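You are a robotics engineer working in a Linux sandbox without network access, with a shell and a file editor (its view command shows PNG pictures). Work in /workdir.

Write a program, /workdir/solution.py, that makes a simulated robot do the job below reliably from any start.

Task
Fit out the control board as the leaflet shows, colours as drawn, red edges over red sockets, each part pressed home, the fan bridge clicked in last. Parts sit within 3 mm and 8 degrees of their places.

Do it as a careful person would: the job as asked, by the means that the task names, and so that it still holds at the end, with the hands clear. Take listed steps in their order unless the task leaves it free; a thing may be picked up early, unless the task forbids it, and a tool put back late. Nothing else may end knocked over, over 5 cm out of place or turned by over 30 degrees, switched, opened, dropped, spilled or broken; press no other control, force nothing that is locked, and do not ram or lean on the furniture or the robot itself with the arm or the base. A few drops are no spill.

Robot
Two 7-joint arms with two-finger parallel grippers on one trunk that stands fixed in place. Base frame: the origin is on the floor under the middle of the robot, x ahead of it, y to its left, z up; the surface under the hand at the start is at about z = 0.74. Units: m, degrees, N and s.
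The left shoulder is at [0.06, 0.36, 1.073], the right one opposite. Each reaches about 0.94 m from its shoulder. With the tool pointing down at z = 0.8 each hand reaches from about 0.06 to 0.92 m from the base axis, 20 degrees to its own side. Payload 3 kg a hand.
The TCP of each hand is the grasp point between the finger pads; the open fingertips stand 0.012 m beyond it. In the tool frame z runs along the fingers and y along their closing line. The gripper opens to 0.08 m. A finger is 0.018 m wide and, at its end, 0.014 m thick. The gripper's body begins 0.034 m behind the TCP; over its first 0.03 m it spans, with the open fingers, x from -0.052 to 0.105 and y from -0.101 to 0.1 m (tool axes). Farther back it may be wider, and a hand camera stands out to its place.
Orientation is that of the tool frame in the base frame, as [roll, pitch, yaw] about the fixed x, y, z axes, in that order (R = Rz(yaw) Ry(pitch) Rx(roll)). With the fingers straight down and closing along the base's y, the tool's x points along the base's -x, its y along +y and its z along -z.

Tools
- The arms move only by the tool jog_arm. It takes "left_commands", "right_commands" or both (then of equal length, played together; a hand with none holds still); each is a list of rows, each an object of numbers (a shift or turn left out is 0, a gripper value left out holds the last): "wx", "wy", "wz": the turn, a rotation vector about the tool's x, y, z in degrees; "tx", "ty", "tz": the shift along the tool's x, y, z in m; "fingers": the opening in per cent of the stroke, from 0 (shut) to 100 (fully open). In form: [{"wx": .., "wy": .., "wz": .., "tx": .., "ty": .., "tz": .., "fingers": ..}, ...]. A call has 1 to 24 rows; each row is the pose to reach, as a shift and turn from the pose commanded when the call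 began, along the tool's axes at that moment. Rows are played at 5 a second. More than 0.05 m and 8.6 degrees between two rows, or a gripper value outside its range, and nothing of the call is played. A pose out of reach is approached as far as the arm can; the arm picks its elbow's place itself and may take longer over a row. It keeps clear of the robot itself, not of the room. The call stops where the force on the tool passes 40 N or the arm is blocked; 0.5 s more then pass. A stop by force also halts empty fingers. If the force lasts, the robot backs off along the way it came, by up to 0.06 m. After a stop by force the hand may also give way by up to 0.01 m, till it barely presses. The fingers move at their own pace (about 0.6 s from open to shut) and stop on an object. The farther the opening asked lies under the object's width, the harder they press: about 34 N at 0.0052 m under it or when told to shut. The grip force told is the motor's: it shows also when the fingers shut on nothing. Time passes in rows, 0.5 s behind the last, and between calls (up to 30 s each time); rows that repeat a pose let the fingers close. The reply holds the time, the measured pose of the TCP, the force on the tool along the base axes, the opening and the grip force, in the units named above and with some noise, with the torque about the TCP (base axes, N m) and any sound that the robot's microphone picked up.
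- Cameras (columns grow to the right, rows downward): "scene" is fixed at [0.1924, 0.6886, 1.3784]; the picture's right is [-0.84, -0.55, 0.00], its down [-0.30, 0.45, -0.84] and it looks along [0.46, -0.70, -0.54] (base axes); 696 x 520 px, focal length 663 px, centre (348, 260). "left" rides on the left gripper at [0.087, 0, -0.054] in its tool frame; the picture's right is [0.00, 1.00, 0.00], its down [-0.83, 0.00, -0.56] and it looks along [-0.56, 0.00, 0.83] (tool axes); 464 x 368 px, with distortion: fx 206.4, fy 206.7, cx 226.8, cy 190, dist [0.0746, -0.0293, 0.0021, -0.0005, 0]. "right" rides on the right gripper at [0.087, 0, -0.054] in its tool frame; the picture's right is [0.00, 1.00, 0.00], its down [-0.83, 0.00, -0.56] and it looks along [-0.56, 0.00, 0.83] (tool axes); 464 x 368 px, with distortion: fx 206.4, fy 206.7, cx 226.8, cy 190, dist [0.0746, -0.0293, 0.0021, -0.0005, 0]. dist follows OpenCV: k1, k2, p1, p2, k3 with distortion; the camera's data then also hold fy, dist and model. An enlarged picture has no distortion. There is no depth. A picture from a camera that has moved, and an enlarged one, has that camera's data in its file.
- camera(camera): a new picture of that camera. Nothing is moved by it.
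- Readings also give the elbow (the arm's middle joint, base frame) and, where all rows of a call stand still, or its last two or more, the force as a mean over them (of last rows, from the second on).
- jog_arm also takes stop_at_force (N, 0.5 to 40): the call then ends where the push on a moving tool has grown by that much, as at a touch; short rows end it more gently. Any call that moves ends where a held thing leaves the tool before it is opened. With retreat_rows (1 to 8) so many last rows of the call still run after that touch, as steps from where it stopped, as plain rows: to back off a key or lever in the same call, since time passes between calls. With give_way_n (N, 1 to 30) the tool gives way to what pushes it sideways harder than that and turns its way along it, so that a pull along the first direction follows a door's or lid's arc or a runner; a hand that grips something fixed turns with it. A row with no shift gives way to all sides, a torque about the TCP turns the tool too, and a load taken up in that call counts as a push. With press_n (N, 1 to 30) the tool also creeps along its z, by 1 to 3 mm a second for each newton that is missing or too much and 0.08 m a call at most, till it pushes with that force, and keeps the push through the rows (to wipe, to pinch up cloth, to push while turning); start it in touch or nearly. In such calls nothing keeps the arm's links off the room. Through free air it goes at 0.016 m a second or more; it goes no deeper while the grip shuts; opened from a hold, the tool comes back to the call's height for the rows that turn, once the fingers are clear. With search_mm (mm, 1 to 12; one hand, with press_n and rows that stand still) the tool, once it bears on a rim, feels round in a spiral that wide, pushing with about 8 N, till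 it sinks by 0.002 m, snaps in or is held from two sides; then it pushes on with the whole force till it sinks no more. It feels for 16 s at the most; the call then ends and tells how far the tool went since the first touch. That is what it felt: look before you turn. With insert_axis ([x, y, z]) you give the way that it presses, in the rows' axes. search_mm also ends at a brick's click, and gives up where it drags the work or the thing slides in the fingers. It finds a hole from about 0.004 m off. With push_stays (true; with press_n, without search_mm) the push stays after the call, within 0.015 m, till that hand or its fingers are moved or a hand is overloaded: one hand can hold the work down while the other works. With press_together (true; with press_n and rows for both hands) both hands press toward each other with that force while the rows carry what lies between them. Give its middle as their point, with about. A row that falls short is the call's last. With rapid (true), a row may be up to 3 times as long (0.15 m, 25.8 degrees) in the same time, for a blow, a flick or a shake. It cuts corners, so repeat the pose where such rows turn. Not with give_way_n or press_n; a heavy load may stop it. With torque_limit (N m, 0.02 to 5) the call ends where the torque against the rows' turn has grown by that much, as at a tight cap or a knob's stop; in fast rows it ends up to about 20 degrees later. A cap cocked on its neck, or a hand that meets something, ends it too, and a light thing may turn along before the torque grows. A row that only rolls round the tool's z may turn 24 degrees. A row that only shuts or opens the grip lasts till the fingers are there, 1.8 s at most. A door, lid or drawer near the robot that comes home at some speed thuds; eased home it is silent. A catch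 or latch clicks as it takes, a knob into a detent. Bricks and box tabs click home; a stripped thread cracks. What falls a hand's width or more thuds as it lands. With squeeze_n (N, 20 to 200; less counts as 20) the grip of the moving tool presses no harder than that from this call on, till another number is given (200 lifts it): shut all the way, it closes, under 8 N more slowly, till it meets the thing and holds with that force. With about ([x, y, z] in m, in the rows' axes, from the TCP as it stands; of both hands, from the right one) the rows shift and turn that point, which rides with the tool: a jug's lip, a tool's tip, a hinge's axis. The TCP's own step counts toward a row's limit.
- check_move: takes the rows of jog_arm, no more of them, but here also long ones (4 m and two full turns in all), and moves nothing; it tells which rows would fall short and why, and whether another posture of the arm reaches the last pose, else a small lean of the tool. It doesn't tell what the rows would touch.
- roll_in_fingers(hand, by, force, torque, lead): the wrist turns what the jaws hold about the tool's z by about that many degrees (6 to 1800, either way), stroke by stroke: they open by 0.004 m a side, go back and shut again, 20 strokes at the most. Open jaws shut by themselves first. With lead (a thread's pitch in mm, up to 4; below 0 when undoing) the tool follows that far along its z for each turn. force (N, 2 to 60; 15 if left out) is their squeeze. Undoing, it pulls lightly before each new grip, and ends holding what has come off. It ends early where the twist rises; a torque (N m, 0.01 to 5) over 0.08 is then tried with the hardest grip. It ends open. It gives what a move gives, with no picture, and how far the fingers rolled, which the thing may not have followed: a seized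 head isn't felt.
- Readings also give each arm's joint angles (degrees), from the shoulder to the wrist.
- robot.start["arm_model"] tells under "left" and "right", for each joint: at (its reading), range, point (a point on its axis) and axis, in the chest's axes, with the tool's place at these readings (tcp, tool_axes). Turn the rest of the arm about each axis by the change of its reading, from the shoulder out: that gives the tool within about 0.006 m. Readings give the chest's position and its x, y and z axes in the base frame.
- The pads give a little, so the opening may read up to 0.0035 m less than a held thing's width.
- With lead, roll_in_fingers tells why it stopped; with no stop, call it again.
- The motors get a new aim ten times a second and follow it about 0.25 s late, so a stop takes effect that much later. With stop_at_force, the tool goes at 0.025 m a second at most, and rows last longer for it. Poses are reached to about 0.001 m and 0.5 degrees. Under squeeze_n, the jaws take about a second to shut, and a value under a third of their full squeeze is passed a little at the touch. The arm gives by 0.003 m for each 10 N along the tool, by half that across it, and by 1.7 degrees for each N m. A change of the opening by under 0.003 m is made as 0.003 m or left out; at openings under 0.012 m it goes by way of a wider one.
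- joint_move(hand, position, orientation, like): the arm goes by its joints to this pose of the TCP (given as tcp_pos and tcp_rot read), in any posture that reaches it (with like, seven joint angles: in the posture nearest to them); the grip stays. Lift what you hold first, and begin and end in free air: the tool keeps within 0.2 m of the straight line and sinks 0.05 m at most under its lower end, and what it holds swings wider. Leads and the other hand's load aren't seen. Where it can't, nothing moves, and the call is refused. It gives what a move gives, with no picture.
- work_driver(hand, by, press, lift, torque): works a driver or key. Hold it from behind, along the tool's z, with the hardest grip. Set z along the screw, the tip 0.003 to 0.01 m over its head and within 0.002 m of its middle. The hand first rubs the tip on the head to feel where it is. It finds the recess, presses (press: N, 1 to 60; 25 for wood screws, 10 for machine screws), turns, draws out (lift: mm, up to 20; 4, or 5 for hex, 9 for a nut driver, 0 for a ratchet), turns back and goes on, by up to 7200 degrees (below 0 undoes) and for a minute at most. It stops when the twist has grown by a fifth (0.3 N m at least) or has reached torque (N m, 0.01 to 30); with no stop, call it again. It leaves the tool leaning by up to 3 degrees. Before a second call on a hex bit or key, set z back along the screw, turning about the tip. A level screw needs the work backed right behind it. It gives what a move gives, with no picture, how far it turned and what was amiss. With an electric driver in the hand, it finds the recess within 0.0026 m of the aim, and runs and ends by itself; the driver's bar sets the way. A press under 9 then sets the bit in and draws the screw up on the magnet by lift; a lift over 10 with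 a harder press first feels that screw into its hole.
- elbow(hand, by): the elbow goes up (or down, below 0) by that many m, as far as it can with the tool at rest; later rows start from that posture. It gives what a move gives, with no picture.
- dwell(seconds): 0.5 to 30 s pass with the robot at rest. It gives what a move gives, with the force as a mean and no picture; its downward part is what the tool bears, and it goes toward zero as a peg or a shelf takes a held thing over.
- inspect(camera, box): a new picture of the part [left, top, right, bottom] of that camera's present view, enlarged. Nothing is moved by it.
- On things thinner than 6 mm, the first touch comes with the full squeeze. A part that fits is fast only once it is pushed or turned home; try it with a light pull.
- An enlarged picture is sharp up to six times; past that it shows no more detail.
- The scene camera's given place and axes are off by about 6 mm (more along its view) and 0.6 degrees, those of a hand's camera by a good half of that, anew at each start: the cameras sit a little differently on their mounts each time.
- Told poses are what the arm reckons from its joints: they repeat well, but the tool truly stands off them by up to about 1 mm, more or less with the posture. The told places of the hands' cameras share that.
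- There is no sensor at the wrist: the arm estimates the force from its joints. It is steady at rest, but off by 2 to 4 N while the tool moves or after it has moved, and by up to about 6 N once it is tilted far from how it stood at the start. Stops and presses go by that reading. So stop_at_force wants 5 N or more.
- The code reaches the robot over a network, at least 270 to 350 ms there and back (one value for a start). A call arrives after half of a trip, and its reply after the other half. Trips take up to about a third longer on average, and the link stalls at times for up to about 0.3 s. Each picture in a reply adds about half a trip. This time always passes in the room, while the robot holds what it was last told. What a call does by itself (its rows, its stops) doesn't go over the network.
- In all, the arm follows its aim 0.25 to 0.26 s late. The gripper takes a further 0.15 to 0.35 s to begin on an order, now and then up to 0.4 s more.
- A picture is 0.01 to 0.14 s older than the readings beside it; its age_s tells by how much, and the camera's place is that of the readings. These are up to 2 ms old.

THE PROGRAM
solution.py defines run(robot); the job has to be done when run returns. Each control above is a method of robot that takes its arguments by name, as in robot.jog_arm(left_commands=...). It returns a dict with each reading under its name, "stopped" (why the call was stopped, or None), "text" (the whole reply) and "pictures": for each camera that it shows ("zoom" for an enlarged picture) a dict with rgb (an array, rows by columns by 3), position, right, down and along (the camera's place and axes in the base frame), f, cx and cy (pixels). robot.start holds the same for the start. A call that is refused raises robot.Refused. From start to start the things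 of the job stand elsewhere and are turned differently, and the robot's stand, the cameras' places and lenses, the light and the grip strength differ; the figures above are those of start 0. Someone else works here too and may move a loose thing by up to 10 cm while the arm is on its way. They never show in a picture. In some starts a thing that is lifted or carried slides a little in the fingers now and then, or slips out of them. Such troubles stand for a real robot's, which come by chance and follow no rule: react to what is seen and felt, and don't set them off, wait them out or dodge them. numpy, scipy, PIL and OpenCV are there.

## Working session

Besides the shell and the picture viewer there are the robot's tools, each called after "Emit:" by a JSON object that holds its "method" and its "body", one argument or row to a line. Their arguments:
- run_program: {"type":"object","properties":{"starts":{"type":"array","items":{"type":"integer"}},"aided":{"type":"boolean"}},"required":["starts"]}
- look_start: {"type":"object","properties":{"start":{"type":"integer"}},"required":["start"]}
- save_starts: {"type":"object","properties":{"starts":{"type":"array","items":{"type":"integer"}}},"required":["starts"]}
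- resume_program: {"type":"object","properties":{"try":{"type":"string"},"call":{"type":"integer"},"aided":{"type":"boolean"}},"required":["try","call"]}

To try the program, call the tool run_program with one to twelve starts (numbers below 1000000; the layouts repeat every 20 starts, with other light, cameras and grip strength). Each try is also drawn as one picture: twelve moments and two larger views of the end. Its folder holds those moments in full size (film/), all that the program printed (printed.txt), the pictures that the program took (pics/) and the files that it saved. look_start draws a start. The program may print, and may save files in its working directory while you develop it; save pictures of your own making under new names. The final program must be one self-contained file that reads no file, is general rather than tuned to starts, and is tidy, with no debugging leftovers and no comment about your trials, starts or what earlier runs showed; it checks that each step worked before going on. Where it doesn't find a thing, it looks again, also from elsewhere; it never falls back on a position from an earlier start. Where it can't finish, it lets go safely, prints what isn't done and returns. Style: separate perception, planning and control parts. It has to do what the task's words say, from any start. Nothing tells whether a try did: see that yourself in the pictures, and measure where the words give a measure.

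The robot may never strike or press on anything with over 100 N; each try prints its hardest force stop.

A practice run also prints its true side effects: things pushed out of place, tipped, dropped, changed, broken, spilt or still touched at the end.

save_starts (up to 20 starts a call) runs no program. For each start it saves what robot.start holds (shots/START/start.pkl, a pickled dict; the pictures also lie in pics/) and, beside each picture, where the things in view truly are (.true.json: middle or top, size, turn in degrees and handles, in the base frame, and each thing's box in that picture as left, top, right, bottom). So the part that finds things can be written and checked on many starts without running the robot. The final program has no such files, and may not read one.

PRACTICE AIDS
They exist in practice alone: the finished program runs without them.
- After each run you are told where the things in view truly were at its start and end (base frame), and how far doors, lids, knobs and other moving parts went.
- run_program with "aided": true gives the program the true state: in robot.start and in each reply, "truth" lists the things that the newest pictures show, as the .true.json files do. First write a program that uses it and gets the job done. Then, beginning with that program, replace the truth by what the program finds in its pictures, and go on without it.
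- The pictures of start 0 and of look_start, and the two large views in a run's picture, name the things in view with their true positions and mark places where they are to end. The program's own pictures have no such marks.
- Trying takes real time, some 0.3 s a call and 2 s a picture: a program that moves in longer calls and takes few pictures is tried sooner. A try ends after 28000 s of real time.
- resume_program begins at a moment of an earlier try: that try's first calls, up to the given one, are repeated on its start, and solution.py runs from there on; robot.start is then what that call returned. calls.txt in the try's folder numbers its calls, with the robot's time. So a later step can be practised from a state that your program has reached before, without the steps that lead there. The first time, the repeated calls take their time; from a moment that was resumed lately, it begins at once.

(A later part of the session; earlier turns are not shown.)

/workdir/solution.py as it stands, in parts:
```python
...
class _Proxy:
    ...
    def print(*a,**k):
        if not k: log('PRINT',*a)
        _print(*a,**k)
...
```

Emit:
{"method": "run_program", "body": {
  "starts": [343,345,352,353,354,355,356,358,359,380,371,365],
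  "aided": true
}}

```text
start 343: the program ran to its end; ended at 1143 s after 582 calls; force stops 0; side effects: none; picture: runs/046_start343/film.png
truly, at the start (base frame, m): stepper driver middle [0.72, -0.076, 0.752], turned 0.0 degrees; terminal plug middle [0.482, -0.118, 0.747], turned 91.0 degrees; relay middle [0.468, -0.074, 0.748], turned 85.0 degrees; stepper driver middle [0.745, 0.242, 0.749], turned -51.0 degrees; terminal plug middle [0.746, 0.06, 0.747], turned 68.0 degrees; stepper driver middle [0.468, -0.025, 0.749], turned 62.0 degrees; blade fuse middle [0.583, -0.283, 0.756], turned -96.0 degrees; stepper driver middle [0.49, -0.377, 0.749], turned -49.0 degrees; firmware stick middle [0.573, -0.386, 0.766], turned -96.0 degrees; radio module middle [0.583, -0.46, 0.75], turned 64.0 degrees; blade fuse middle [0.634, -0.34, 0.756], turned -96.0 degrees; fan bridge middle [0.727, -0.413, 0.763], turned 82.0 degrees; parts holder middle [0.615, 0.185, 0.746], turned -90.0 degrees; parts holder middle [0.606, -0.337, 0.748], turned -96.0 degrees; leaflet middle [0.886, 0.039, 0.873], turned -89.0 degrees
truly, at the end (base frame, m): stepper driver middle [0.675, -0.066, 0.771], turned -89.0 degrees; terminal plug middle [0.583, 0.026, 0.77], turned -90.0 degrees; relay middle [0.633, 0.012, 0.775], turned 90.0 degrees; stepper driver middle [0.675, -0.098, 0.771], turned -90.0 degrees; terminal plug middle [0.583, -0.012, 0.77], turned -90.0 degrees; stepper driver middle [0.675, -0.034, 0.771], turned -90.0 degrees; blade fuse middle [0.586, -0.092, 0.77], turned -89.0 degrees; stepper driver middle [0.675, -0.002, 0.771], turned -90.0 degrees; firmware stick middle [0.605, -0.131, 0.78], turned -90.0 degrees; radio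 module middle [0.631, -0.09, 0.769], turned -90.0 degrees; blade fuse middle [0.586, -0.053, 0.77], turned -90.0 degrees; fan bridge middle [0.675, -0.05, 0.781], turned 90.0 degrees; parts holder middle [0.605, -0.338, 0.748], turned -96.0 degrees; parts holder middle [0.615, 0.185, 0.746], turned -90.0 degrees; folded teal t-shirt middle [0.643, 0.638, 0.769], turned -89.0 degrees
Trouble: the blue stepper driver has shifted in the fingers.
Trouble: the gold stepper driver did not click home.
Trouble: the terminal plug did not click home.
Trouble: the terminal plug slipped out of the fingers.
All parts are fitted.

start 345: the program ran to its end; ended at 1217 s after 586 calls; force stops 0; side effects: none; picture: runs/046_start345/film.png
truly, at the start (base frame, m): stepper driver middle [0.442, 0.191, 0.749], turned 51.0 degrees; terminal plug middle [0.751, 0.215, 0.747], turned 9.0 degrees; relay middle [0.67, 0.294, 0.748], turned -7.0 degrees; stepper driver middle [0.509, 0.07, 0.751], turned 90.0 degrees; terminal plug middle [0.446, 0.135, 0.747], turned 81.0 degrees; stepper driver middle [0.449, 0.312, 0.749], turned 159.0 degrees; blade fuse middle [0.46, -0.192, 0.756], turned -115.0 degrees; stepper driver middle [0.387, 0.035, 0.749], turned 143.0 degrees; firmware stick middle [0.416, -0.286, 0.766], turned -115.0 degrees; radio module middle [0.681, -0.025, 0.75], turned -78.0 degrees; blade fuse middle [0.488, -0.263, 0.756], turned -115.0 degrees; fan bridge middle [0.683, -0.35, 0.763], turned 140.0 degrees; parts holder middle [0.565, 0.185, 0.746], turned -90.0 degrees; parts holder middle [0.463, -0.251, 0.748], turned -115.0 degrees; leaflet middle [0.83, -0.041, 0.873], turned -96.0 degrees
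truly, at the end (base frame, m): stepper driver middle [0.625, -0.066, 0.771], turned -90.0 degrees; terminal plug middle [0.533, -0.012, 0.77], turned -90.0 degrees; relay middle [0.583, 0.012, 0.775], turned 90.0 degrees; stepper driver middle [0.625, -0.002, 0.771], turned -90.0 degrees; terminal plug middle [0.533, 0.026, 0.77], turned -90.0 degrees; stepper driver middle [0.625, -0.034, 0.771], turned -90.0 degrees; blade fuse middle [0.536, -0.092, 0.77], turned -90.0 degrees; stepper driver middle [0.625, -0.098, 0.771], turned -90.0 degrees; firmware stick middle [0.555, -0.131, 0.78], turned -90.0 degrees; radio module middle [0.581, -0.09, 0.769], turned -90.0 degrees; blade fuse middle [0.536, -0.054, 0.77], turned -90.0 degrees; fan bridge middle [0.625, -0.05, 0.781], turned -90.0 degrees; parts holder middle [0.463, -0.251, 0.748], turned -115.0 degrees; parts holder middle [0.565, 0.185, 0.746], turned -90.0 degrees; folded teal t-shirt middle [0.594, 0.638, 0.769], turned -89.0 degrees; folded teal t-shirt middle [0.601, 0.641, 0.749], turned -91.0 degrees
Trouble: the blue stepper driver did not click home.
Trouble: the blue stepper driver slipped out of the fingers.
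Trouble: the terminal plug slipped out of the fingers.
All parts are fitted.

start 352: the program ran to its end; ended at 1132 s after 536 calls; force stops 0; side effects: none; picture: runs/046_start352/film.png
truly, at the start (base frame, m): stepper driver middle [0.487, 0.132, 0.749], turned 75.0 degrees; terminal plug middle [0.431, -0.058, 0.747], turned 30.0 degrees; relay middle [0.701, 0.31, 0.751], turned 71.0 degrees; stepper driver middle [0.703, 0.102, 0.749], turned -159.0 degrees; terminal plug middle [0.492, 0.037, 0.747], turned -8.0 degrees; stepper driver middle [0.482, -0.174, 0.749], turned 67.0 degrees; blade fuse middle [0.525, -0.24, 0.756], turned -90.0 degrees; stepper driver middle [0.517, -0.457, 0.749], turned -118.0 degrees; firmware stick middle [0.524, -0.344, 0.766], turned -90.0 degrees; radio module middle [0.481, -0.096, 0.75], turned 17.0 degrees; blade fuse middle [0.58, -0.293, 0.756], turned -90.0 degrees; fan bridge middle [0.673, -0.311, 0.763], turned -80.0 degrees; parts holder middle [0.552, -0.292, 0.748], turned -90.0 degrees; parts holder middle [0.651, 0.223, 0.746], turned -93.0 degrees; leaflet middle [0.907, -0.034, 0.873], turned -72.0 degrees
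truly, at the end (base frame, m): stepper driver middle [0.675, -0.066, 0.771], turned -90.0 degrees; terminal plug middle [0.583, -0.012, 0.77], turned -89.0 degrees; relay middle [0.633, 0.012, 0.775], turned 90.0 degrees; stepper driver middle [0.675, -0.098, 0.771], turned -90.0 degrees; terminal plug middle [0.583, 0.026, 0.77], turned -90.0 degrees; stepper driver middle [0.675, -0.034, 0.771], turned -90.0 degrees; blade fuse middle [0.586, -0.092, 0.77], turned -89.0 degrees; stepper driver middle [0.675, -0.002, 0.771], turned -90.0 degrees; firmware stick middle [0.605, -0.131, 0.781], turned -90.0 degrees; radio module middle [0.631, -0.09, 0.769], turned -90.0 degrees; blade fuse middle [0.586, -0.053, 0.77], turned -90.0 degrees; fan bridge middle [0.675, -0.05, 0.781], turned -90.0 degrees; parts holder middle [0.553, -0.293, 0.748], turned -90.0 degrees; parts holder middle [0.65, 0.223, 0.746], turned -93.0 degrees
Trouble: the blue stepper driver does not show where it was.
Trouble: the blue stepper driver has shifted in the fingers.
Trouble: the terminal plug did not click home.
All parts are fitted.

start 353: the program ran to its end; ended at 1060 s after 515 calls; force stops 0; side effects: none; picture: runs/046_start353/film.png
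truly, at the start (base frame, m): stepper driver middle [0.702, 0.071, 0.749], turned -157.0 degrees; terminal plug middle [0.489, 0.085, 0.747], turned -108.0 degrees; relay middle [0.471, -0.093, 0.748], turned 56.0 degrees; stepper driver middle [0.516, -0.04, 0.749], turned 32.0 degrees; terminal plug middle [0.779, 0.141, 0.747], turned -133.0 degrees; stepper driver middle [0.735, 0.148, 0.749], turned 0.0 degrees; blade fuse middle [0.472, -0.3, 0.756], turned -80.0 degrees; stepper driver middle [0.434, -0.035, 0.749], turned 30.0 degrees; firmware stick middle [0.491, -0.402, 0.766], turned -80.0 degrees; radio module middle [0.584, -0.49, 0.75], turned 45.0 degrees; blade fuse middle [0.537, -0.341, 0.756], turned -80.0 degrees; fan bridge middle [0.778, -0.446, 0.763], turned 169.0 degrees; parts holder middle [0.509, -0.346, 0.748], turned -80.0 degrees; parts holder middle [0.615, 0.135, 0.746], turned -90.0 degrees
truly, at the end (base frame, m): stepper driver middle [0.675, -0.116, 0.771], turned -90.0 degrees; terminal plug middle [0.583, -0.024, 0.77], turned -90.0 degrees; relay middle [0.633, -0.038, 0.775], turned 90.0 degrees; stepper driver middle [0.675, -0.084, 0.771], turned -90.0 degrees; terminal plug middle [0.583, -0.062, 0.77], turned -90.0 degrees; stepper driver middle [0.675, -0.052, 0.771], turned -90.0 degrees; blade fuse middle [0.586, -0.141, 0.77], turned -90.0 degrees; stepper driver middle [0.675, -0.148, 0.771], turned -90.0 degrees; firmware stick middle [0.605, -0.181, 0.78], turned -90.0 degrees; radio module middle [0.631, -0.14, 0.769], turned -90.0 degrees; blade fuse middle [0.586, -0.104, 0.77], turned -90.0 degrees; fan bridge middle [0.675, -0.1, 0.781], turned -90.0 degrees; parts holder middle [0.509, -0.346, 0.748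], turned -80.0 degrees; folded teal t-shirt middle [0.643, 0.588, 0.769], turned -89.0 degrees; folded teal t-shirt middle [0.65, 0.591, 0.749], turned -91.0 degrees
Trouble: the terminal plug has shifted in the fingers.
All parts are fitted.

start 354: the program ran to its end; ended at 1104 s after 530 calls; force stops 0; side effects: none; picture: runs/046_start354/film.png
truly, at the start (base frame, m): stepper driver middle [0.497, 0.118, 0.749], turned -17.0 degrees; terminal plug middle [0.79, 0.193, 0.747], turned 81.0 degrees; relay middle [0.734, 0.276, 0.76], turned -93.0 degrees; stepper driver middle [0.742, 0.105, 0.749], turned 30.0 degrees; terminal plug middle [0.638, 0.175, 0.751], turned 166.0 degrees; stepper driver middle [0.511, 0.194, 0.749], turned -61.0 degrees; blade fuse middle [0.549, -0.25, 0.756], turned -81.0 degrees; stepper driver middle [0.538, -0.104, 0.749], turned -53.0 degrees; firmware stick middle [0.566, -0.353, 0.766], turned -81.0 degrees; radio module middle [0.543, -0.174, 0.75], turned 37.0 degrees; blade fuse middle [0.613, -0.292, 0.756], turned -81.0 degrees; fan bridge middle [0.771, -0.327, 0.763], turned -95.0 degrees; parts holder middle [0.691, 0.223, 0.746], turned -97.0 degrees; parts holder middle [0.585, -0.297, 0.748], turned -81.0 degrees; leaflet middle [0.958, -0.004, 0.873], turned -80.0 degrees
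truly, at the end (base frame, m): stepper driver middle [0.725, -0.066, 0.771], turned -90.0 degrees; terminal plug middle [0.633, 0.026, 0.77], turned -90.0 degrees; relay middle [0.683, 0.012, 0.775], turned -90.0 degrees; stepper driver middle [0.725, -0.098, 0.771], turned -90.0 degrees; terminal plug middle [0.633, -0.012, 0.77], turned -90.0 degrees; stepper driver middle [0.725, -0.002, 0.771], turned -90.0 degrees; blade fuse middle [0.636, -0.092, 0.77], turned -90.0 degrees; stepper driver middle [0.725, -0.034, 0.771], turned -90.0 degrees; firmware stick middle [0.655, -0.131, 0.78], turned -90.0 degrees; radio module middle [0.681, -0.09, 0.769], turned -90.0 degrees; blade fuse middle [0.636, -0.054, 0.77], turned -89.0 degrees; fan bridge middle [0.725, -0.05, 0.781], turned -90.0 degrees; parts holder middle [0.585, -0.297, 0.748], turned -81.0 degrees
Trouble: the blue stepper driver does not show where it was.
Trouble: the blue stepper driver did not click home.
All parts are fitted.

start 355: the program ran to its end; ended at 1248 s after 609 calls; force stops 0; side effects: none; picture: runs/046_start355/film.png
truly, at the start (base frame, m): stepper driver middle [0.522, -0.014, 0.749], turned 119.0 degrees; terminal plug middle [0.466, -0.087, 0.747], turned -89.0 degrees; relay middle [0.765, 0.049, 0.748], turned -124.0 degrees; stepper driver middle [0.497, 0.037, 0.749], turned 125.0 degrees; terminal plug middle [0.766, -0.025, 0.747], turned -158.0 degrees; stepper driver middle [0.507, 0.159, 0.749], turned -157.0 degrees; blade fuse middle [0.509, -0.27, 0.756], turned -95.0 degrees; stepper driver middle [0.706, -0.271, 0.749], turned 30.0 degrees; firmware stick middle [0.499, -0.374, 0.766], turned -95.0 degrees; radio module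 middle [0.686, -0.329, 0.75], turned 90.0 degrees; blade fuse middle [0.559, -0.327, 0.756], turned -95.0 degrees; fan bridge middle [0.886, -0.339, 0.763], turned -14.0 degrees; parts holder middle [0.531, -0.325, 0.748], turned -95.0 degrees; parts holder middle [0.615, 0.185, 0.746], turned -90.0 degrees; leaflet middle [0.904, -0.021, 0.873], turned -89.0 degrees
truly, at the end (base frame, m): stepper driver middle [0.675, -0.066, 0.771], turned -89.0 degrees; terminal plug middle [0.583, 0.026, 0.77], turned -90.0 degrees; relay middle [0.633, 0.012, 0.775], turned 90.0 degrees; stepper driver middle [0.675, -0.098, 0.771], turned -90.0 degrees; terminal plug middle [0.583, -0.012, 0.77], turned -89.0 degrees; stepper driver middle [0.675, -0.034, 0.771], turned -90.0 degrees; blade fuse middle [0.586, -0.091, 0.77], turned -89.0 degrees; stepper driver middle [0.675, -0.002, 0.771], turned -90.0 degrees; firmware stick middle [0.605, -0.13, 0.781], turned -91.0 degrees; radio module middle [0.631, -0.09, 0.769], turned -90.0 degrees; blade fuse middle [0.586, -0.054, 0.77], turned -90.0 degrees; fan bridge middle [0.675, -0.05, 0.781], turned -90.0 degrees; parts holder middle [0.532, -0.325, 0.748], turned -95.0 degrees; parts holder middle [0.615, 0.185, 0.746], turned -90.0 degrees
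Trouble: the terminal plug does not show where it was.
All parts are fitted.

start 356: the program ran to its end; ended at 1059 s after 507 calls; force stops 0; side effects: none; picture: runs/046_start356/film.png
truly, at the start (base frame, m): stepper driver middle [0.539, 0.185, 0.749], turned -160.0 degrees; terminal plug middle [0.54, -0.169, 0.747], turned -83.0 degrees; relay middle [0.58, 0.101, 0.748], turned -160.0 degrees; stepper driver middle [0.51, -0.102, 0.749], turned 12.0 degrees; terminal plug middle [0.794, 0.237, 0.747], turned -82.0 degrees; stepper driver middle [0.531, 0.121, 0.749], turned 106.0 degrees; blade fuse middle [0.567, -0.277, 0.756], turned -86.0 degrees; stepper driver middle [0.532, 0.012, 0.749], turned 84.0 degrees; firmware stick middle [0.573, -0.38, 0.766], turned -86.0 degrees; radio module middle [0.479, -0.226, 0.75], turned 44.0 degrees; blade fuse middle [0.626, -0.325, 0.756], turned -86.0 degrees; fan bridge middle [0.881, -0.382, 0.763], turned 163.0 degrees; parts holder middle [0.598, -0.327, 0.748], turned -86.0 degrees; parts holder middle [0.665, 0.185, 0.746], turned -90.0 degrees; leaflet middle [0.892, -0.04, 0.873], turned -95.0 degrees
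truly, at the end (base frame, m): stepper driver middle [0.725, -0.066, 0.771], turned -90.0 degrees; terminal plug middle [0.633, 0.026, 0.77], turned -90.0 degrees; relay middle [0.683, 0.012, 0.775], turned -90.0 degrees; stepper driver middle [0.725, -0.002, 0.771], turned -90.0 degrees; terminal plug middle [0.633, -0.012, 0.77], turned -90.0 degrees; stepper driver middle [0.725, -0.098, 0.771], turned -90.0 degrees; blade fuse middle [0.636, -0.092, 0.77], turned -90.0 degrees; stepper driver middle [0.725, -0.034, 0.771], turned -90.0 degrees; firmware stick middle [0.656, -0.131, 0.781], turned -90.0 degrees; radio module middle [0.681, -0.09, 0.769], turned -90.0 degrees; blade fuse middle [0.636, -0.054, 0.77], turned -90.0 degrees; fan bridge middle [0.725, -0.05, 0.781], turned -90.0 degrees; parts holder middle [0.598, -0.327, 0.748], turned -87.0 degrees
Trouble: the terminal plug has shifted in the fingers.
All parts are fitted.

start 358: the program ran to its end; ended at 1374 s after 652 calls; force stops 0; side effects: none; picture: runs/046_start358/film.png
truly, at the start (base frame, m): stepper driver middle [0.634, 0.076, 0.751], turned 40.0 degrees; terminal plug middle [0.539, -0.084, 0.747], turned -18.0 degrees; relay middle [0.714, 0.173, 0.76], turned -85.0 degrees; stepper driver middle [0.518, 0.064, 0.749], turned 41.0 degrees; terminal plug middle [0.485, 0.149, 0.747], turned 44.0 degrees; stepper driver middle [0.499, -0.008, 0.749], turned 125.0 degrees; blade fuse middle [0.548, -0.23, 0.756], turned -90.0 degrees; stepper driver middle [0.699, -0.248, 0.749], turned 112.0 degrees; firmware stick middle [0.549, -0.334, 0.766], turned -90.0 degrees; radio module middle [0.745, 0.098, 0.75], turned 93.0 degrees; blade fuse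 middle [0.604, -0.282, 0.756], turned -90.0 degrees; fan bridge middle [0.841, -0.299, 0.763], turned 178.0 degrees; parts holder middle [0.576, -0.282, 0.748], turned -90.0 degrees; parts holder middle [0.689, 0.212, 0.746], turned -88.0 degrees
truly, at the end (base frame, m): stepper driver middle [0.725, -0.066, 0.771], turned -90.0 degrees; terminal plug middle [0.633, 0.026, 0.77], turned -89.0 degrees; relay middle [0.683, 0.012, 0.775], turned -90.0 degrees; stepper driver middle [0.725, -0.034, 0.771], turned -90.0 degrees; terminal plug middle [0.633, -0.012, 0.77], turned -91.0 degrees; stepper driver middle [0.725, -0.098, 0.771], turned -90.0 degrees; blade fuse middle [0.636, -0.091, 0.77], turned -90.0 degrees; stepper driver middle [0.725, -0.002, 0.771], turned -90.0 degrees; firmware stick middle [0.655, -0.131, 0.78], turned -90.0 degrees; radio module middle [0.681, -0.09, 0.769], turned -90.0 degrees; blade fuse middle [0.636, -0.054, 0.77], turned -90.0 degrees; fan bridge middle [0.725, -0.05, 0.781], turned -90.0 degrees; parts holder middle [0.576, -0.282, 0.748], turned -90.0 degrees
Trouble: the terminal plug slipped out of the fingers.
Trouble: the terminal plug slipped out of the fingers.
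Trouble: the terminal plug has shifted in the fingers.
Trouble: the terminal plug has shifted in the fingers.
All parts are fitted.

start 359: the program ran to its end; ended at 1141 s after 550 calls; force stops 0; side effects: none; picture: runs/046_start359/film.png
truly, at the start (base frame, m): stepper driver middle [0.785, 0.121, 0.749], turned 19.0 degrees; terminal plug middle [0.53, -0.024, 0.747], turned -145.0 degrees; relay middle [0.718, 0.155, 0.75], turned -139.0 degrees; stepper driver middle [0.551, 0.104, 0.749], turned 160.0 degrees; terminal plug middle [0.743, 0.069, 0.747], turned 48.0 degrees; stepper driver middle [0.479, -0.103, 0.749], turned 166.0 degrees; blade fuse middle [0.587, -0.283, 0.756], turned -90.0 degrees; stepper driver middle [0.532, -0.164, 0.749], turned -78.0 degrees; firmware stick middle [0.587, -0.387, 0.766], turned -90.0 degrees; radio module middle [0.538, -0.453, 0.75], turned -2.0 degrees; blade fuse middle [0.643, -0.335, 0.756], turned -90.0 degrees; fan bridge middle [0.831, -0.421, 0.763], turned -165.0 degrees; parts holder middle [0.615, -0.335, 0.748], turned -90.0 degrees; parts holder middle [0.649, 0.136, 0.746], turned -86.0 degrees
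truly, at the end (base frame, m): stepper driver middle [0.725, -0.116, 0.771], turned -90.0 degrees; terminal plug middle [0.633, -0.024, 0.77], turned -90.0 degrees; relay middle [0.683, -0.038, 0.775], turned -90.0 degrees; terminal plug middle [0.633, -0.062, 0.77], turned -90.0 degrees; stepper driver middle [0.725, -0.052, 0.771], turned -90.0 degrees; blade fuse middle [0.636, -0.142, 0.77], turned -90.0 degrees; stepper driver middle [0.725, -0.084, 0.771], turned -90.0 degrees; firmware stick middle [0.655, -0.181, 0.781], turned -91.0 degrees; radio module middle [0.681, -0.14, 0.769], turned -90.0 degrees; blade fuse middle [0.636, -0.104, 0.77], turned -90.0 degrees; fan bridge middle [0.725, -0.1, 0.781], turned -90.0 degrees; parts holder middle [0.615, -0.335, 0.748], turned -90.0 degrees
Trouble: the blue stepper driver has shifted in the fingers.
Trouble: the blue stepper driver has shifted in the fingers.
Trouble: the radio module slipped out of the fingers.
Trouble: the relay has shifted in the fingers.
All parts are fitted.

start 380: the program ran to its end; ended at 1502 s after 724 calls; force stops 0; side effects: none; picture: runs/046_start380/film.png
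truly, at the start (base frame, m): stepper driver middle [0.811, 0.308, 0.749], turned 140.0 degrees; terminal plug middle [0.711, 0.244, 0.751], turned 55.0 degrees; relay middle [0.71, 0.125, 0.762], turned -131.0 degrees; stepper driver middle [0.508, 0.162, 0.749], turned -142.0 degrees; terminal plug middle [0.538, -0.042, 0.747], turned -77.0 degrees; stepper driver middle [0.587, 0.024, 0.749], turned -85.0 degrees; blade fuse middle [0.57, -0.216, 0.756], turned -86.0 degrees; stepper driver middle [0.738, -0.17, 0.752], turned -94.0 degrees; firmware stick middle [0.578, -0.319, 0.766], turned -86.0 degrees; radio module middle [0.674, -0.393, 0.75], turned -67.0 degrees; blade fuse middle [0.63, -0.263, 0.756], turned -86.0 degrees; fan bridge middle [0.808, -0.375, 0.763], turned -89.0 degrees; parts holder middle [0.602, -0.266, 0.748], turned -86.0 degrees; parts holder middle [0.665, 0.167, 0.746], turned -88.0 degrees; leaflet middle [0.889, -0.022, 0.873], turned -95.0 degrees
truly, at the end (base frame, m): stepper driver middle [0.725, -0.066, 0.771], turned -90.0 degrees; terminal plug middle [0.633, -0.012, 0.77], turned -90.0 degrees; relay middle [0.683, 0.012, 0.775], turned 90.0 degrees; stepper driver middle [0.725, -0.002, 0.771], turned -90.0 degrees; terminal plug middle [0.633, 0.026, 0.77], turned -90.0 degrees; stepper driver middle [0.725, -0.034, 0.771], turned -91.0 degrees; blade fuse middle [0.636, -0.092, 0.77], turned -90.0 degrees; stepper driver middle [0.725, -0.098, 0.771], turned -90.0 degrees; firmware stick middle [0.655, -0.131, 0.78], turned -90.0 degrees; radio module middle [0.681, -0.09, 0.769], turned -90.0 degrees; blade fuse middle [0.636, -0.054, 0.77], turned -90.0 degrees; fan bridge middle [0.725, -0.05, 0.781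], turned -90.0 degrees; parts holder middle [0.602, -0.265, 0.748], turned -86.0 degrees
Trouble: the blue stepper driver did not click home.
Trouble: the blue stepper driver did not click home.
Trouble: the relay is stuck in its holder.
Trouble: no free way for the right hand.
Trouble: the terminal plug has shifted in the fingers.
Trouble: the terminal plug slipped out of the fingers.
Trouble: the fan bridge has shifted in the fingers.
All parts are fitted.

start 371: the program ran to its end; ended at 1105 s after 533 calls; force stops 0; side effects: none; picture: runs/046_start371/film.png
truly, at the start (base frame, m): stepper driver middle [0.523, -0.046, 0.749], turned -61.0 degrees; terminal plug middle [0.458, 0.047, 0.747], turned -138.0 degrees; relay middle [0.735, -0.004, 0.748], turned 178.0 degrees; stepper driver middle [0.592, 0.158, 0.753], turned 137.0 degrees; terminal plug middle [0.496, 0.147, 0.747], turned -142.0 degrees; stepper driver middle [0.657, 0.11, 0.749], turned -27.0 degrees; blade fuse middle [0.487, -0.199, 0.756], turned -112.0 degrees; stepper driver middle [0.636, -0.438, 0.749], turned -35.0 degrees; firmware stick middle [0.448, -0.295, 0.766], turned -112.0 degrees; radio module middle [0.488, -0.088, 0.75], turned -154.0 degrees; blade fuse middle [0.52, -0.268, 0.756], turned -112.0 degrees; fan bridge middle [0.656, -0.28, 0.763], turned -100.0 degrees; parts holder middle [0.636, 0.232, 0.746], turned -87.0 degrees; parts holder middle [0.494, -0.257, 0.748], turned -112.0 degrees; leaflet middle [0.873, -0.081, 0.873], turned -87.0 degrees
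truly, at the end (base frame, m): stepper driver middle [0.675, -0.066, 0.771], turned -90.0 degrees; terminal plug middle [0.583, 0.026, 0.77], turned -90.0 degrees; relay middle [0.633, 0.012, 0.775], turned 90.0 degrees; stepper driver middle [0.675, -0.098, 0.771], turned -90.0 degrees; terminal plug middle [0.583, -0.012, 0.77], turned -90.0 degrees; stepper driver middle [0.675, -0.034, 0.771], turned -90.0 degrees; blade fuse middle [0.586, -0.092, 0.77], turned -90.0 degrees; stepper driver middle [0.675, -0.002, 0.771], turned -90.0 degrees; firmware stick middle [0.605, -0.131, 0.78], turned -90.0 degrees; radio module middle [0.631, -0.09, 0.769], turned -90.0 degrees; blade fuse middle [0.586, -0.054, 0.77], turned -90.0 degrees; fan bridge middle [0.675, -0.05, 0.781], turned -90.0 degrees; parts holder middle [0.494, -0.258, 0.748], turned -112.0 degrees; parts holder middle [0.636, 0.232, 0.746], turned -87.0 degrees
Trouble: the blue stepper driver has shifted in the fingers.
Trouble: the gold stepper driver has shifted in the fingers.
Trouble: the relay has shifted in the fingers.
All parts are fitted.

start 365: the program ran to its end; ended at 1257 s after 615 calls; force stops 0; side effects: none; picture: runs/046_start365/film.png
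truly, at the start (base frame, m): stepper driver middle [0.442, 0.191, 0.749], turned 51.0 degrees; terminal plug middle [0.751, 0.215, 0.747], turned 9.0 degrees; relay middle [0.67, 0.294, 0.748], turned -7.0 degrees; stepper driver middle [0.509, 0.07, 0.751], turned 90.0 degrees; terminal plug middle [0.446, 0.135, 0.747], turned 81.0 degrees; stepper driver middle [0.449, 0.312, 0.749], turned 159.0 degrees; blade fuse middle [0.46, -0.192, 0.756], turned -115.0 degrees; stepper driver middle [0.387, 0.035, 0.749], turned 143.0 degrees; firmware stick middle [0.416, -0.286, 0.766], turned -115.0 degrees; radio module middle [0.681, -0.025, 0.75], turned -78.0 degrees; blade fuse middle [0.488, -0.263, 0.756], turned -115.0 degrees; fan bridge middle [0.683, -0.35, 0.763], turned 140.0 degrees; parts holder middle [0.565, 0.185, 0.746], turned -90.0 degrees; parts holder middle [0.463, -0.251, 0.748], turned -115.0 degrees; leaflet middle [0.83, -0.041, 0.873], turned -96.0 degrees; folded teal t-shirt middle [0.594, 0.638, 0.769], turned -89.0 degrees
truly, at the end (base frame, m): stepper driver middle [0.625, -0.066, 0.771], turned -91.0 degrees; terminal plug middle [0.533, 0.026, 0.77], turned -89.0 degrees; relay middle [0.583, 0.012, 0.775], turned 90.0 degrees; stepper driver middle [0.625, -0.002, 0.771], turned -90.0 degrees; terminal plug middle [0.533, -0.012, 0.77], turned -90.0 degrees; stepper driver middle [0.625, -0.098, 0.771], turned -90.0 degrees; blade fuse middle [0.536, -0.092, 0.77], turned -90.0 degrees; stepper driver middle [0.625, -0.034, 0.771], turned -90.0 degrees; firmware stick middle [0.555, -0.131, 0.781], turned -90.0 degrees; radio module middle [0.581, -0.09, 0.769], turned -90.0 degrees; blade fuse middle [0.536, -0.054,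 0.77], turned -90.0 degrees; fan bridge middle [0.625, -0.05, 0.781], turned -90.0 degrees; parts holder middle [0.463, -0.251, 0.748], turned -115.0 degrees; parts holder middle [0.565, 0.185, 0.746], turned -90.0 degrees
Trouble: the blue stepper driver did not click home.
Trouble: the blue stepper driver does not show where it was.
Trouble: the blue stepper driver slipped out of the fingers.
Trouble: the blue stepper driver has shifted in the fingers.
Trouble: the radio module slipped out of the fingers.
All parts are fitted.
```

```bash
cd /workdir; grep -A9 "SEAT .* [0-3]$" runs/046_start359/log.txt | grep "SEAT\| CLICK\|conf" | cut -c1-130; echo; grep -B12 -A6 "no free way" runs/046_start380/log.txt | cut -c1-170; echo; cat runs/046_*/log.txt | grep "press .* 3 \[\]" | awk -F'[][]' '{split($(NF-1),a,","); f=sqrt(a[1]^2+a[2]^2); h[int(f/2)*2]++} END{for(k in h) print k,h[k]}' | sort -n | tr '\n' ';'; grep -c give_way runs/046_*/log.txt | cut -d: -f2 | tr '\n' ' '; grep -h "pop\|hardest" runs/046_*/log.txt | head
```

```text
 281.4 SEAT left 0
 313.7   press CLICK 25 ['search_mm'] [ 0.4 -0.1 -0.6] [0.5 0.1 1. ] 0.0111 
 321.9   conf OK o022 s0.79 c0.85 [ 0.4  0.4 -0.3] [1.4 0.4 0.1] T err [1.5 1.7 0.1] tilt 0/1
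 335.0   conf OK o023 s0.98 c0.84 [0.4 0.2 0.2] [-0.3  0.1 -0. ] T err [1.9 1.2 0.3] tilt 106/106
 375.4 SEAT left 1
 393.6   press CLICK 25 ['search_mm'] [-0.6 -1.   1. ] [ 0.4 -0.9  0.1] 0.0122 
 402.4   conf OK o031 s0.59 c0.91 [-1.6 -0.4  3.1] [-0.4  1.2  0.2] T err [1.  4.1 3.5] tilt 1/1
 411.6   conf OK o032 s0.89 c0.76 [-0.3  0.8  0.2] [ 0.2  0.1 -0.2] T err [ 1.3  2.4 -0.4] tilt 106/106
 454.1 SEAT right 3
 481.6   press CLICK 25 ['search_mm'] [ 0.7  1.1 -0.4] [ 1.   1.3 -0. ] 0.0111 
 489.9   conf OK o039 s0.87 c0.86 [ 0.   0.3 -0. ] [ 0.   0.8 -0.3] T err [2.3 2.1 0.8] tilt 0/1
 501.9   conf OK o040 s0.93 c0.80 [-0.   0.1 -0.1] [-0.  -0.2  0.1] T err [ 0.6  1.9 -0.1] tilt 106/106
 560.3 SEAT right 2
 592.4   press CLICK 25 ['search_mm'] [-1.1  0.  -1.8] [ 0.5  0.5 -0. ] 0.0122 
 600.8   conf OK o047 s0.77 c0.82 [-0.2  0.5  0.7] [ 0.1  1.1 -0.2] T err [2.2 2.2 1.1] tilt 0/1
 608.0   conf OK o048 s0.91 c0.78 [-0.2  0.1  0.2] [-0.3 -0.1 -0. ] T err [ 1.9  1.4 -0. ] tilt 0/0

 903.9   hand OK o068 s0.89 c0.80 [ 0.6  0.1 -2. ] [-0.4 -0.2 -1. ] T err [-0.2 -1.1  0.4] tilt 1/0
 903.9 PUT right [350.  -6.  28.]
 911.2    REFUSED it found no way there; nothing moved
 911.2    swing right False 34 [  -2.   29.   -1.  121.  -61.    9. -107.] None
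 911.2    REFUSED it found no way there; nothing moved
 911.2    swing right False 50 [ -1.  32.  -4. 118. -77.   8. -88.] None
 913.2    REFUSED it found no way there; nothing moved
 913.2    swing right False 47 [ 10.  31.   4. 115. -62.  21. -90.] None
 913.2    REFUSED it found no way there; nothing moved
 913.2    swing right False 72 [  6.  20.  -0. 133. -95.  14. -61.] None
 915.6    REFUSED it found no way there; nothing moved
 915.6    swing right False 61 [  4.  18.   1. 130. -72.  15. -86.] None
 915.6 PRINT Trouble: no free way for the right hand.
 915.6 PUT right [389.  -6.  28.]
 915.6    REFUSED it found no way there; nothing moved
 915.6    swing right False 41 [  -6.   32.   -2.  120.  -62.    7. -106.] None
 929.3    play right {'stop_at_force': 6} ["stopped in row 7 (right hand): the force on the tool changed by as much as was asked; the commanded pose now lies on the row's
 929.3    jog short right [ 1.1  0.4 -1.3] [-0.  -0.1 -0. ]
 940.2   identify o069_id relay [402.  -7.  16.] T err [-0.5 -0.9 -0.1] tilt 0/0

0 91;2 49;4 6;0 0 0 0 0 0 0 0 0 0 0 0 
```

View /workdir/runs/046_start359/film.png

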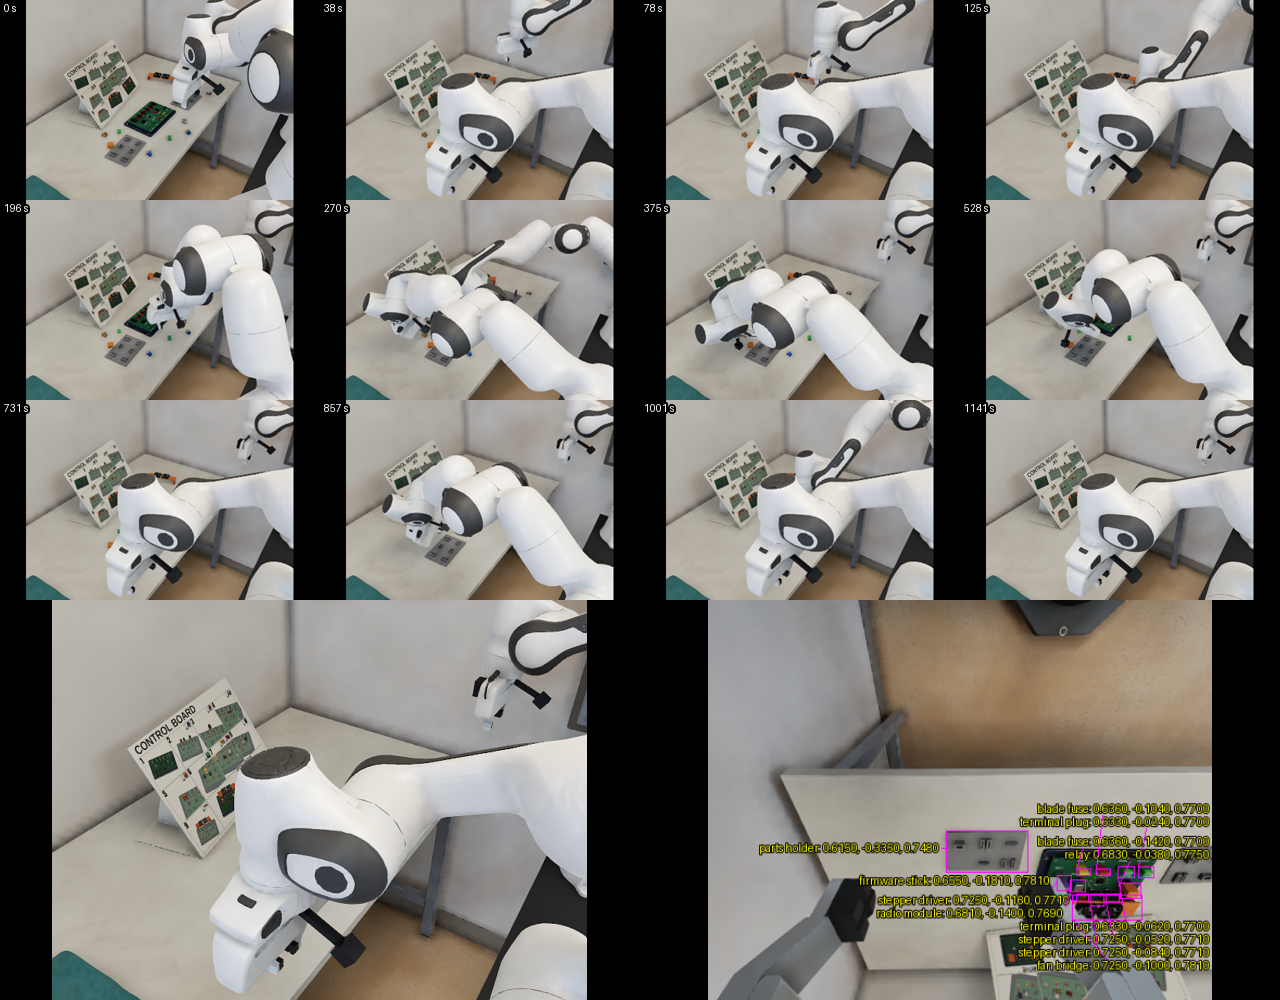

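```bash
cd /workdir; dev/build.sh final; python - <<'E'
import ast,re,collections
s=open('solution.py').read(); t=ast.parse(s)
names=collections.Counter(re.findall(r'[A-Za-z_]\w*',s))
defs=[]
for n in ast.walk(t):
    if isinstance(n,(ast.FunctionDef,ast.ClassDef)): defs.append(n.name)
for n in t.body:
    if isinstance(n,ast.Assign):
        for x in n.targets: defs+=[m.id for m in ast.walk(x) if isinstance(m,ast.Name)]
    if isinstance(n,(ast.Import,ast.ImportFrom)): defs+=[a.asname or a.name for a in n.names]
print('unused',[d for d in defs if names[d]<2])
for f in ast.walk(t):
    if isinstance(f,ast.FunctionDef):
        used={m.id for m in ast.walk(f) if isinstance(m,ast.Name) and isinstance(m.ctx,ast.Load)}
        st={m.id for m in ast.walk(f) if isinstance(m,ast.Name) and isinstance(m.ctx,ast.Store)}|{a.arg for a in f.args.args}
        u=st-used-{'_','self'}
        if u: print(f.name,u)
print(len(s.splitlines()),max(map(len,s.splitlines())),sum(len(l)>125 for l in s.splitlines()))
E
grep -n "open(\|pickle\|truth\|log(\|print(\|imwrite\|TODO\|start [0-9]\|trial" solution.py; grep -n "^\s*#" solution.py | grep -v "====" | cut -c1-140; cat src/30_scene.py src/32_eyes.py
```

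```text
unused []
2620 139 12
846:    darkness = [-np.log(view.blurred(1.0).mean(2) + 0.05) for view in views]
920:                         -np.log(view.blurred(1.0).mean(2) + 0.02)) for view in views]
2520:                print(f"The {part.kind.name} has come out again.")
2570:            print(f"Trouble: {trouble}.")
2617:        print(f"Stopped: {trouble}")
2620:    print(f"Not fitted: {', '.join(undone)}" if undone else "All parts are fitted.")
31:# Geometry
109:# Shapes
366:# Perception: pictures and colours
496:# Perception: fitting shapes to edges
648:# Perception: finding how a part lies
788:# Perception: the cameras, the board, the leaflet, the holders and loose things
965:# Perception: what is known of the table
1230:# Planning: the arms
1310:# Planning: room to move
1358:# Planning: grips
1485:# Planning: picks, hand-overs and routes
1967:# Control: readings and plain moves
2097:# Control: getting about and looking round
2291:# Control: picking up, handing over and seating
2606:# The job


# ======================================================================================
# Perception: what is known of the table
# ======================================================================================

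@dataclass(eq=False)
class Thing:
    shape: Shape
    frame: np.ndarray
    kind: Kind = None

    @property
    def middle(self):
        return apply(self.frame, self.shape.centre)


def part_at(kind, frame):
    return Thing(kind.shape, frame, kind)


def besides(parts):
    """The kinds of the job's parts other than these."""
    kinds = list(STEPS)
    for part in parts:
        kinds.remove(part.kind)
    return kinds


def gripper_at(tool, opening):
    return [Thing(fingers(opening), tool), Thing(PALM, tool)]


@dataclass
class Scene:
    """The things on the table; the seated parts are kept under the numbers of their sockets."""
    board: Thing = None
    leaflet: Thing = None
    holders: list = field(default_factory=list)
    loose: list = field(default_factory=list)
    seated: dict = field(default_factory=dict)

    def things(self, without=None):
        known = [self.board, self.leaflet, *self.holders, *self.loose, *self.seated.values()]
        return [thing for thing in known if thing is not None and thing is not without]

    def obstacles(self, without=None):
        if self.board is None:
            return [Thing(TABLE_TOP, pose([0, 0, TABLE]))]
        return [Thing(shape, pose([*self.board.frame[:2, 3], TABLE])) for shape in (TABLE_TOP, WALLS)] + [
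            Thing(CAPACITORS, self.board.frame)] + self.things(without)

    def socket(self, number):
        """The frame of a part that sits in this socket."""
        name, x, y = BOARD_SOCKETS[number]
        return self.board.frame @ pose(np.array([x, y, PCB_TOP + SOCKET_HEIGHT[name]]) * MM)

    def on_table(self, point):
        x, y = (point - self.board.frame[:3, 3])[:2]
        return -0.24 < x < 0.36 and -0.56 < y < 0.53

    def on_board(self, point):
        return bool((np.abs(apply(inverse(self.board.frame), point)[:2]) < [0.1, 0.07]).all())

    def holder_of(self, part):
        """The holder that a part touches, or None."""
        skin = apply(part.frame, part.shape.skin(2 * MM))
        return next((holder for holder in self.holders
                     if holder.shape.gap(apply(inverse(holder.frame), skin)).min() < MM), None)


class Eyes:
    """Turns the pictures of the hands' cameras into poses; it never moves the robot."""

    def __init__(self, body, scene):
        self.body, self.scene = body, scene
        self.corrections = dict.fromkeys(HANDS, np.eye(4))
        self.balances = dict.fromkeys(HANDS, np.ones(3))
        self.finders = {kind: Finder(kind.shape) for kind in set(STEPS)}

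    def plain(self, hand, point=None, size=None):
        """The camera's whole picture, or one of about this size round a point."""
        picture = self.body.picture(hand, point, size, self.corrections[hand])
        return View(picture, self.corrections[hand], self.balances[hand])

    def look(self, hand, point=None, size=None, known=()):
        """A picture in which the grippers and the known things are noted."""
        view = self.plain(hand, point, size)
        for shape in (fingers(self.body.width(hand)), Shape(PALM.boxes[:2])):
            view.block(shape, self.body.tool(hand))
        for thing in gripper_at(self.body.tool(OTHER[hand]), self.body.width(OTHER[hand])):
            view.block(thing.shape, thing.frame)
        self.note(view, known)
        return view

    def centred(self, hand, point, size):
        """An enlarged picture of the unknown thing that lies about toward a point, and a point toward its middle."""
        for _ in range(3):
            view = self.look(hand, point, size, self.scene.things())
            eye, patches = view.camera[:3, 3], patches_toward(view, point, 0.6 * size)
            if not patches:
                return None, point
            aims = [eye + unit(patch.point - eye) * distance(point, eye) for patch in patches]
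            off = np.linalg.norm(aims - point, axis=1) / size
            best = np.argmax([patch.vivid + 0.1 * patch.areas[BLACK] for patch in patches] * np.exp(-(off / 0.3) ** 2))
            point = aims[best]
            if off[best] < 0.15:
                break
        return view, point

    def note(self, view, things):
        for thing in things:
            if thing is self.scene.board and view.f > 300:
                expect_board(view, thing)
            elif thing in self.scene.holders:
                view.expect(thing.shape, thing.frame, 4 * MM, [BLACK])
            elif thing is self.scene.leaflet:
                view.expect(thing.shape, thing.frame, 10 * MM, [BLACK])
                view.expect(LEAFLET_INK, thing.frame, 8 * MM)
            else:
                view.expect(thing.shape, thing.frame, 2.5 * MM)

    def place_leaflet(self, views):
        if views:
            frame, agreement = find_leaflet(views, self.scene.board)
            if agreement > 0.45 or self.scene.leaflet is None:
                self.scene.leaflet = Thing(LEAFLET, frame)

    def place_holders(self, named_views):
        self.scene.holders = []
        for side in HANDS:
            views = [copy.copy(view) for view in named_views.get(side, [])]
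            for view in views:
                view.expected, view.hidden_by = view.expected.copy(), []
                self.note(view, [self.scene.board, self.scene.leaflet])
            if views:
                frame, clearness = find_holder(views, self.scene.board.frame @ pose([-0.25 * SIDE[side], -0.02, 0]), 0.16, 42)
                if clearness > 0.4:
                    self.scene.holders.append(Thing(holder_shape(side), frame))

    def fit_board(self, view):
        """The board's pose as this view has it, or None where it does not show clearly."""
        board, reaches = self.scene.board, (24, 16, 10, 8, 5, 4, 3, 2, 2)
        hold = held_near(board.frame, np.array([4, 4, 2]) * MM, np.array([0.1, 0.1, 1]))
        frames = [fit_shape([view], board.shape, board.frame, reaches[first:], hold)[0] for first in (0, 2, 4, 6)]
        supports = [edge_support([view], board.shape, [frame])[0] for frame in frames]
        return frames[np.argmax(supports)] if max(supports) > 0.55 else None

    def read_board(self, view):
        """The socket for each step of the leaflet, going by the colours on the board."""
        def share(number, colour, points):
            pixels = view.pixels(points, self.scene.socket(number))
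            return sample(view.colours[..., colour], pixels[None]).mean()

        numbers = {name: [n for n, socket in enumerate(BOARD_SOCKETS) if socket[0] == name] for name in SOCKET_HEIGHT}
        patch, rim = lattice((-2, 2), (-8, 8), -SOCKET_HEIGHT["driver"], 2), lattice((-9, 9), (-2, 2), 0, 2)
        numbers["driver"].sort(key=lambda n: share(n, GOLD, patch) > 0.3)
        numbers["fuse"].sort(key=lambda n: share(n, RED, rim) - share(n, GOLD, rim))
        colours = [GOLD, RED] if numbers["fuse"][0] < numbers["fuse"][1] else [RED, GOLD]
        self.scene.board.shape = board_shape(colours)
        return [n for name in SOCKET_HEIGHT for n in numbers[name]]

    def confirm(self, kind, view, frame, shift, degrees):
        """A part's pose near the one expected, or None if the view does not bear one out."""
        match = self.finders[kind].near(view, frame, held_near(frame, np.asarray(shift), degrees))
        return match if match.good else None

    def in_hand(self, kind, view, tool, expected, own=True):
        """The pose of a part between the fingers, also where it has slid or turned there, or None.

        The view is that of the hand's own camera, or else that of the other hand, which places it less exactly.
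        """
        def hold(frame):
            return held_near(frame, np.array([1.2, 0.6, 1.2] if own else [2, 2, 2]) * MM, np.array([1.5, 3, 1.5]), tool)

        def moved(x, z, by=0):
            return tool @ pose(np.array([x, 0, z]) * MM, turn("y", by)) @ inverse(tool) @ expected

        def bettered(best, rivals, support):
            rivals = [match for match in rivals if match.support > support and match.score > best.score]
            return max(rivals, key=lambda match: match.score + 0.2 * match.support, default=best)

        finder = self.finders[kind]
        best = finder.near(view, expected, hold(expected), 2 if own else 4)
        if best.support < 0.85:
            down, sight = unit(-tool[2, [0, 2]] + [0, 0.3]), unit(expected[:3, 3] - view.camera[:3, 3])
            frames = [moved(*by * down) for by in (4, 8)] + [shifted(expected, by * MM * sight) for by in (-9, -4.5, 5)]
            best = bettered(best, [finder.near(view, frame, hold(frame), 1) for frame in frames], best.support + 0.06)
        if best.support < 0.8:
            frames = [moved(x, z, by) for x, z in ((0, 0), (5, 0), (-5, 0), (0, 5), (0, -5)) for by in (0, -15, 15, -35, 35)]
            rivals = [finder.refine([view], frame, (20, 14, 9, 6, 4, 3, 2), hold(frame)) for frame in frames]
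            best = bettered(best, rivals, np.clip(0.75, best.support + 0.08, best.support + 0.25))
        if best.support < 0.7:
            rivals = [finder.near(view, frame, hold(frame), 1) for frame in finder.twins(best.frame)]
            rivals.append(finder.search([view], apply(expected, kind.shape.centre)))
            best = bettered(best, rivals, np.clip(0.75, best.support + 0.15, best.support + 0.25))
        unmoved = alike(best.frame, expected, 1.6 * MM, 3) and best.support > max(0.35, 0.62 - best.colour)
        return best if best.good or unmoved else None

    def identify(self, views, aims, kinds):
        """The part that two close views show, each toward its own point, or None."""
        rays, areas, near = [], 0, aims[-1]
        for view, aim in zip(views, aims):
            patches = patches_toward(view, aim, 0.07 if kinds == [BRIDGE] else 0.018)
            middle = np.average([patch.point for patch in patches], 0, [patch.areas.sum() for patch in patches])
            rays.append((view.camera[:3, 3], unit(middle - view.camera[:3, 3])))
            areas = areas + sum(patch.areas for patch in patches)
        across = [np.eye(3) - np.outer(along, along) for _, along in rays]
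        prior = np.diag([0.02, 0.02, 5 if kinds == [BRIDGE] else 0.02])
        middle = np.linalg.solve(sum(across) + prior, sum(a @ eye for a, (eye, _) in zip(across, rays)) + prior @ near)
        found = [(self.finders[kind].search(views, middle, TABLE), kind) for kind in kinds if areas[kind.colour] > 20e-6]
        found = [(match.score * kind.shape.radius, match, kind) for match, kind in found
                 if match.good and match.support > max(0.5, 1.12 - match.colour)]
        if not found:
            return None
        _, match, kind = max(found, key=lambda entry: entry[0])
        return part_at(kind, settled(kind, match.frame))


def expect_board(view, board):
    """Notes the board in a close view; a plug that lies on it is told from it by its brighter green."""
    view.expect(board.shape, board.frame, 2.5 * MM, [BLACK, GREEN], painted=True)
    bare = (view.expected[..., NONE] == 0) & (view.expected[..., GREEN] > 0) & (view.colours[..., GREEN] > 0.5)
    if bare.any():
        green = cv2.GaussianBlur(view.rgb[..., 1] - view.rgb[..., 2], (0, 0), 1)
        view.expected[bare & (green > 1.9 * np.median(green[bare])), GREEN] = 0


def settled(kind, frame):
    """A measured pose, put right on the table where it all but touches it."""
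    above = apply(frame, kind.shape.corners)[:, 2].min() - TABLE
    return shifted(frame, -above * UP) if above < 1.8 * MM else frame


def patches_toward(view, point, within):
    """The sightings that lie about on the line of sight to a point."""
    eye = view.camera[:3, 3]
    return [patch for patch in sightings(view)
            if np.linalg.norm(np.cross(patch.point - eye, unit(point - eye))) < within]


def came_along(holder, before, after):
    """Whether a holder's plate looks more alike in two views if it is taken to have risen between them."""
    def contrast(view, points):
        pixels = view.pixels(points)
        clear = sample(cv2.erode(view.open, np.ones((25, 25))), pixels) * view.inside(pixels)
        return sample((view.blurred(2) - view.blurred(7)).mean(2), pixels), clear > 0.99

    def likeness(lift):
        second, clear = contrast(after, plate + lift * UP)
        return unit(first[clear & shown]) @ unit(second[clear & shown])

    plate = apply(holder.frame, lattice((-84, 84), (-59, 59), 4, 1))[None]
    first, shown = contrast(before, plate)
    return max(map(likeness, np.arange(5, 19) * MM)) > max(map(likeness, np.arange(-3, 3) * MM)) + 0.15


def still_there(views, part):
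    """False if the views show bare table where the part lay."""
    shares = []
    for view in views:
        mask = (view.silhouette(part.shape, part.frame) >= 0) & (view.open > 0)
        if mask.sum() > 30:
            shares.append(standing_out(view).max(2)[mask].mean())
    return max(shares, default=1) > 0.12
```

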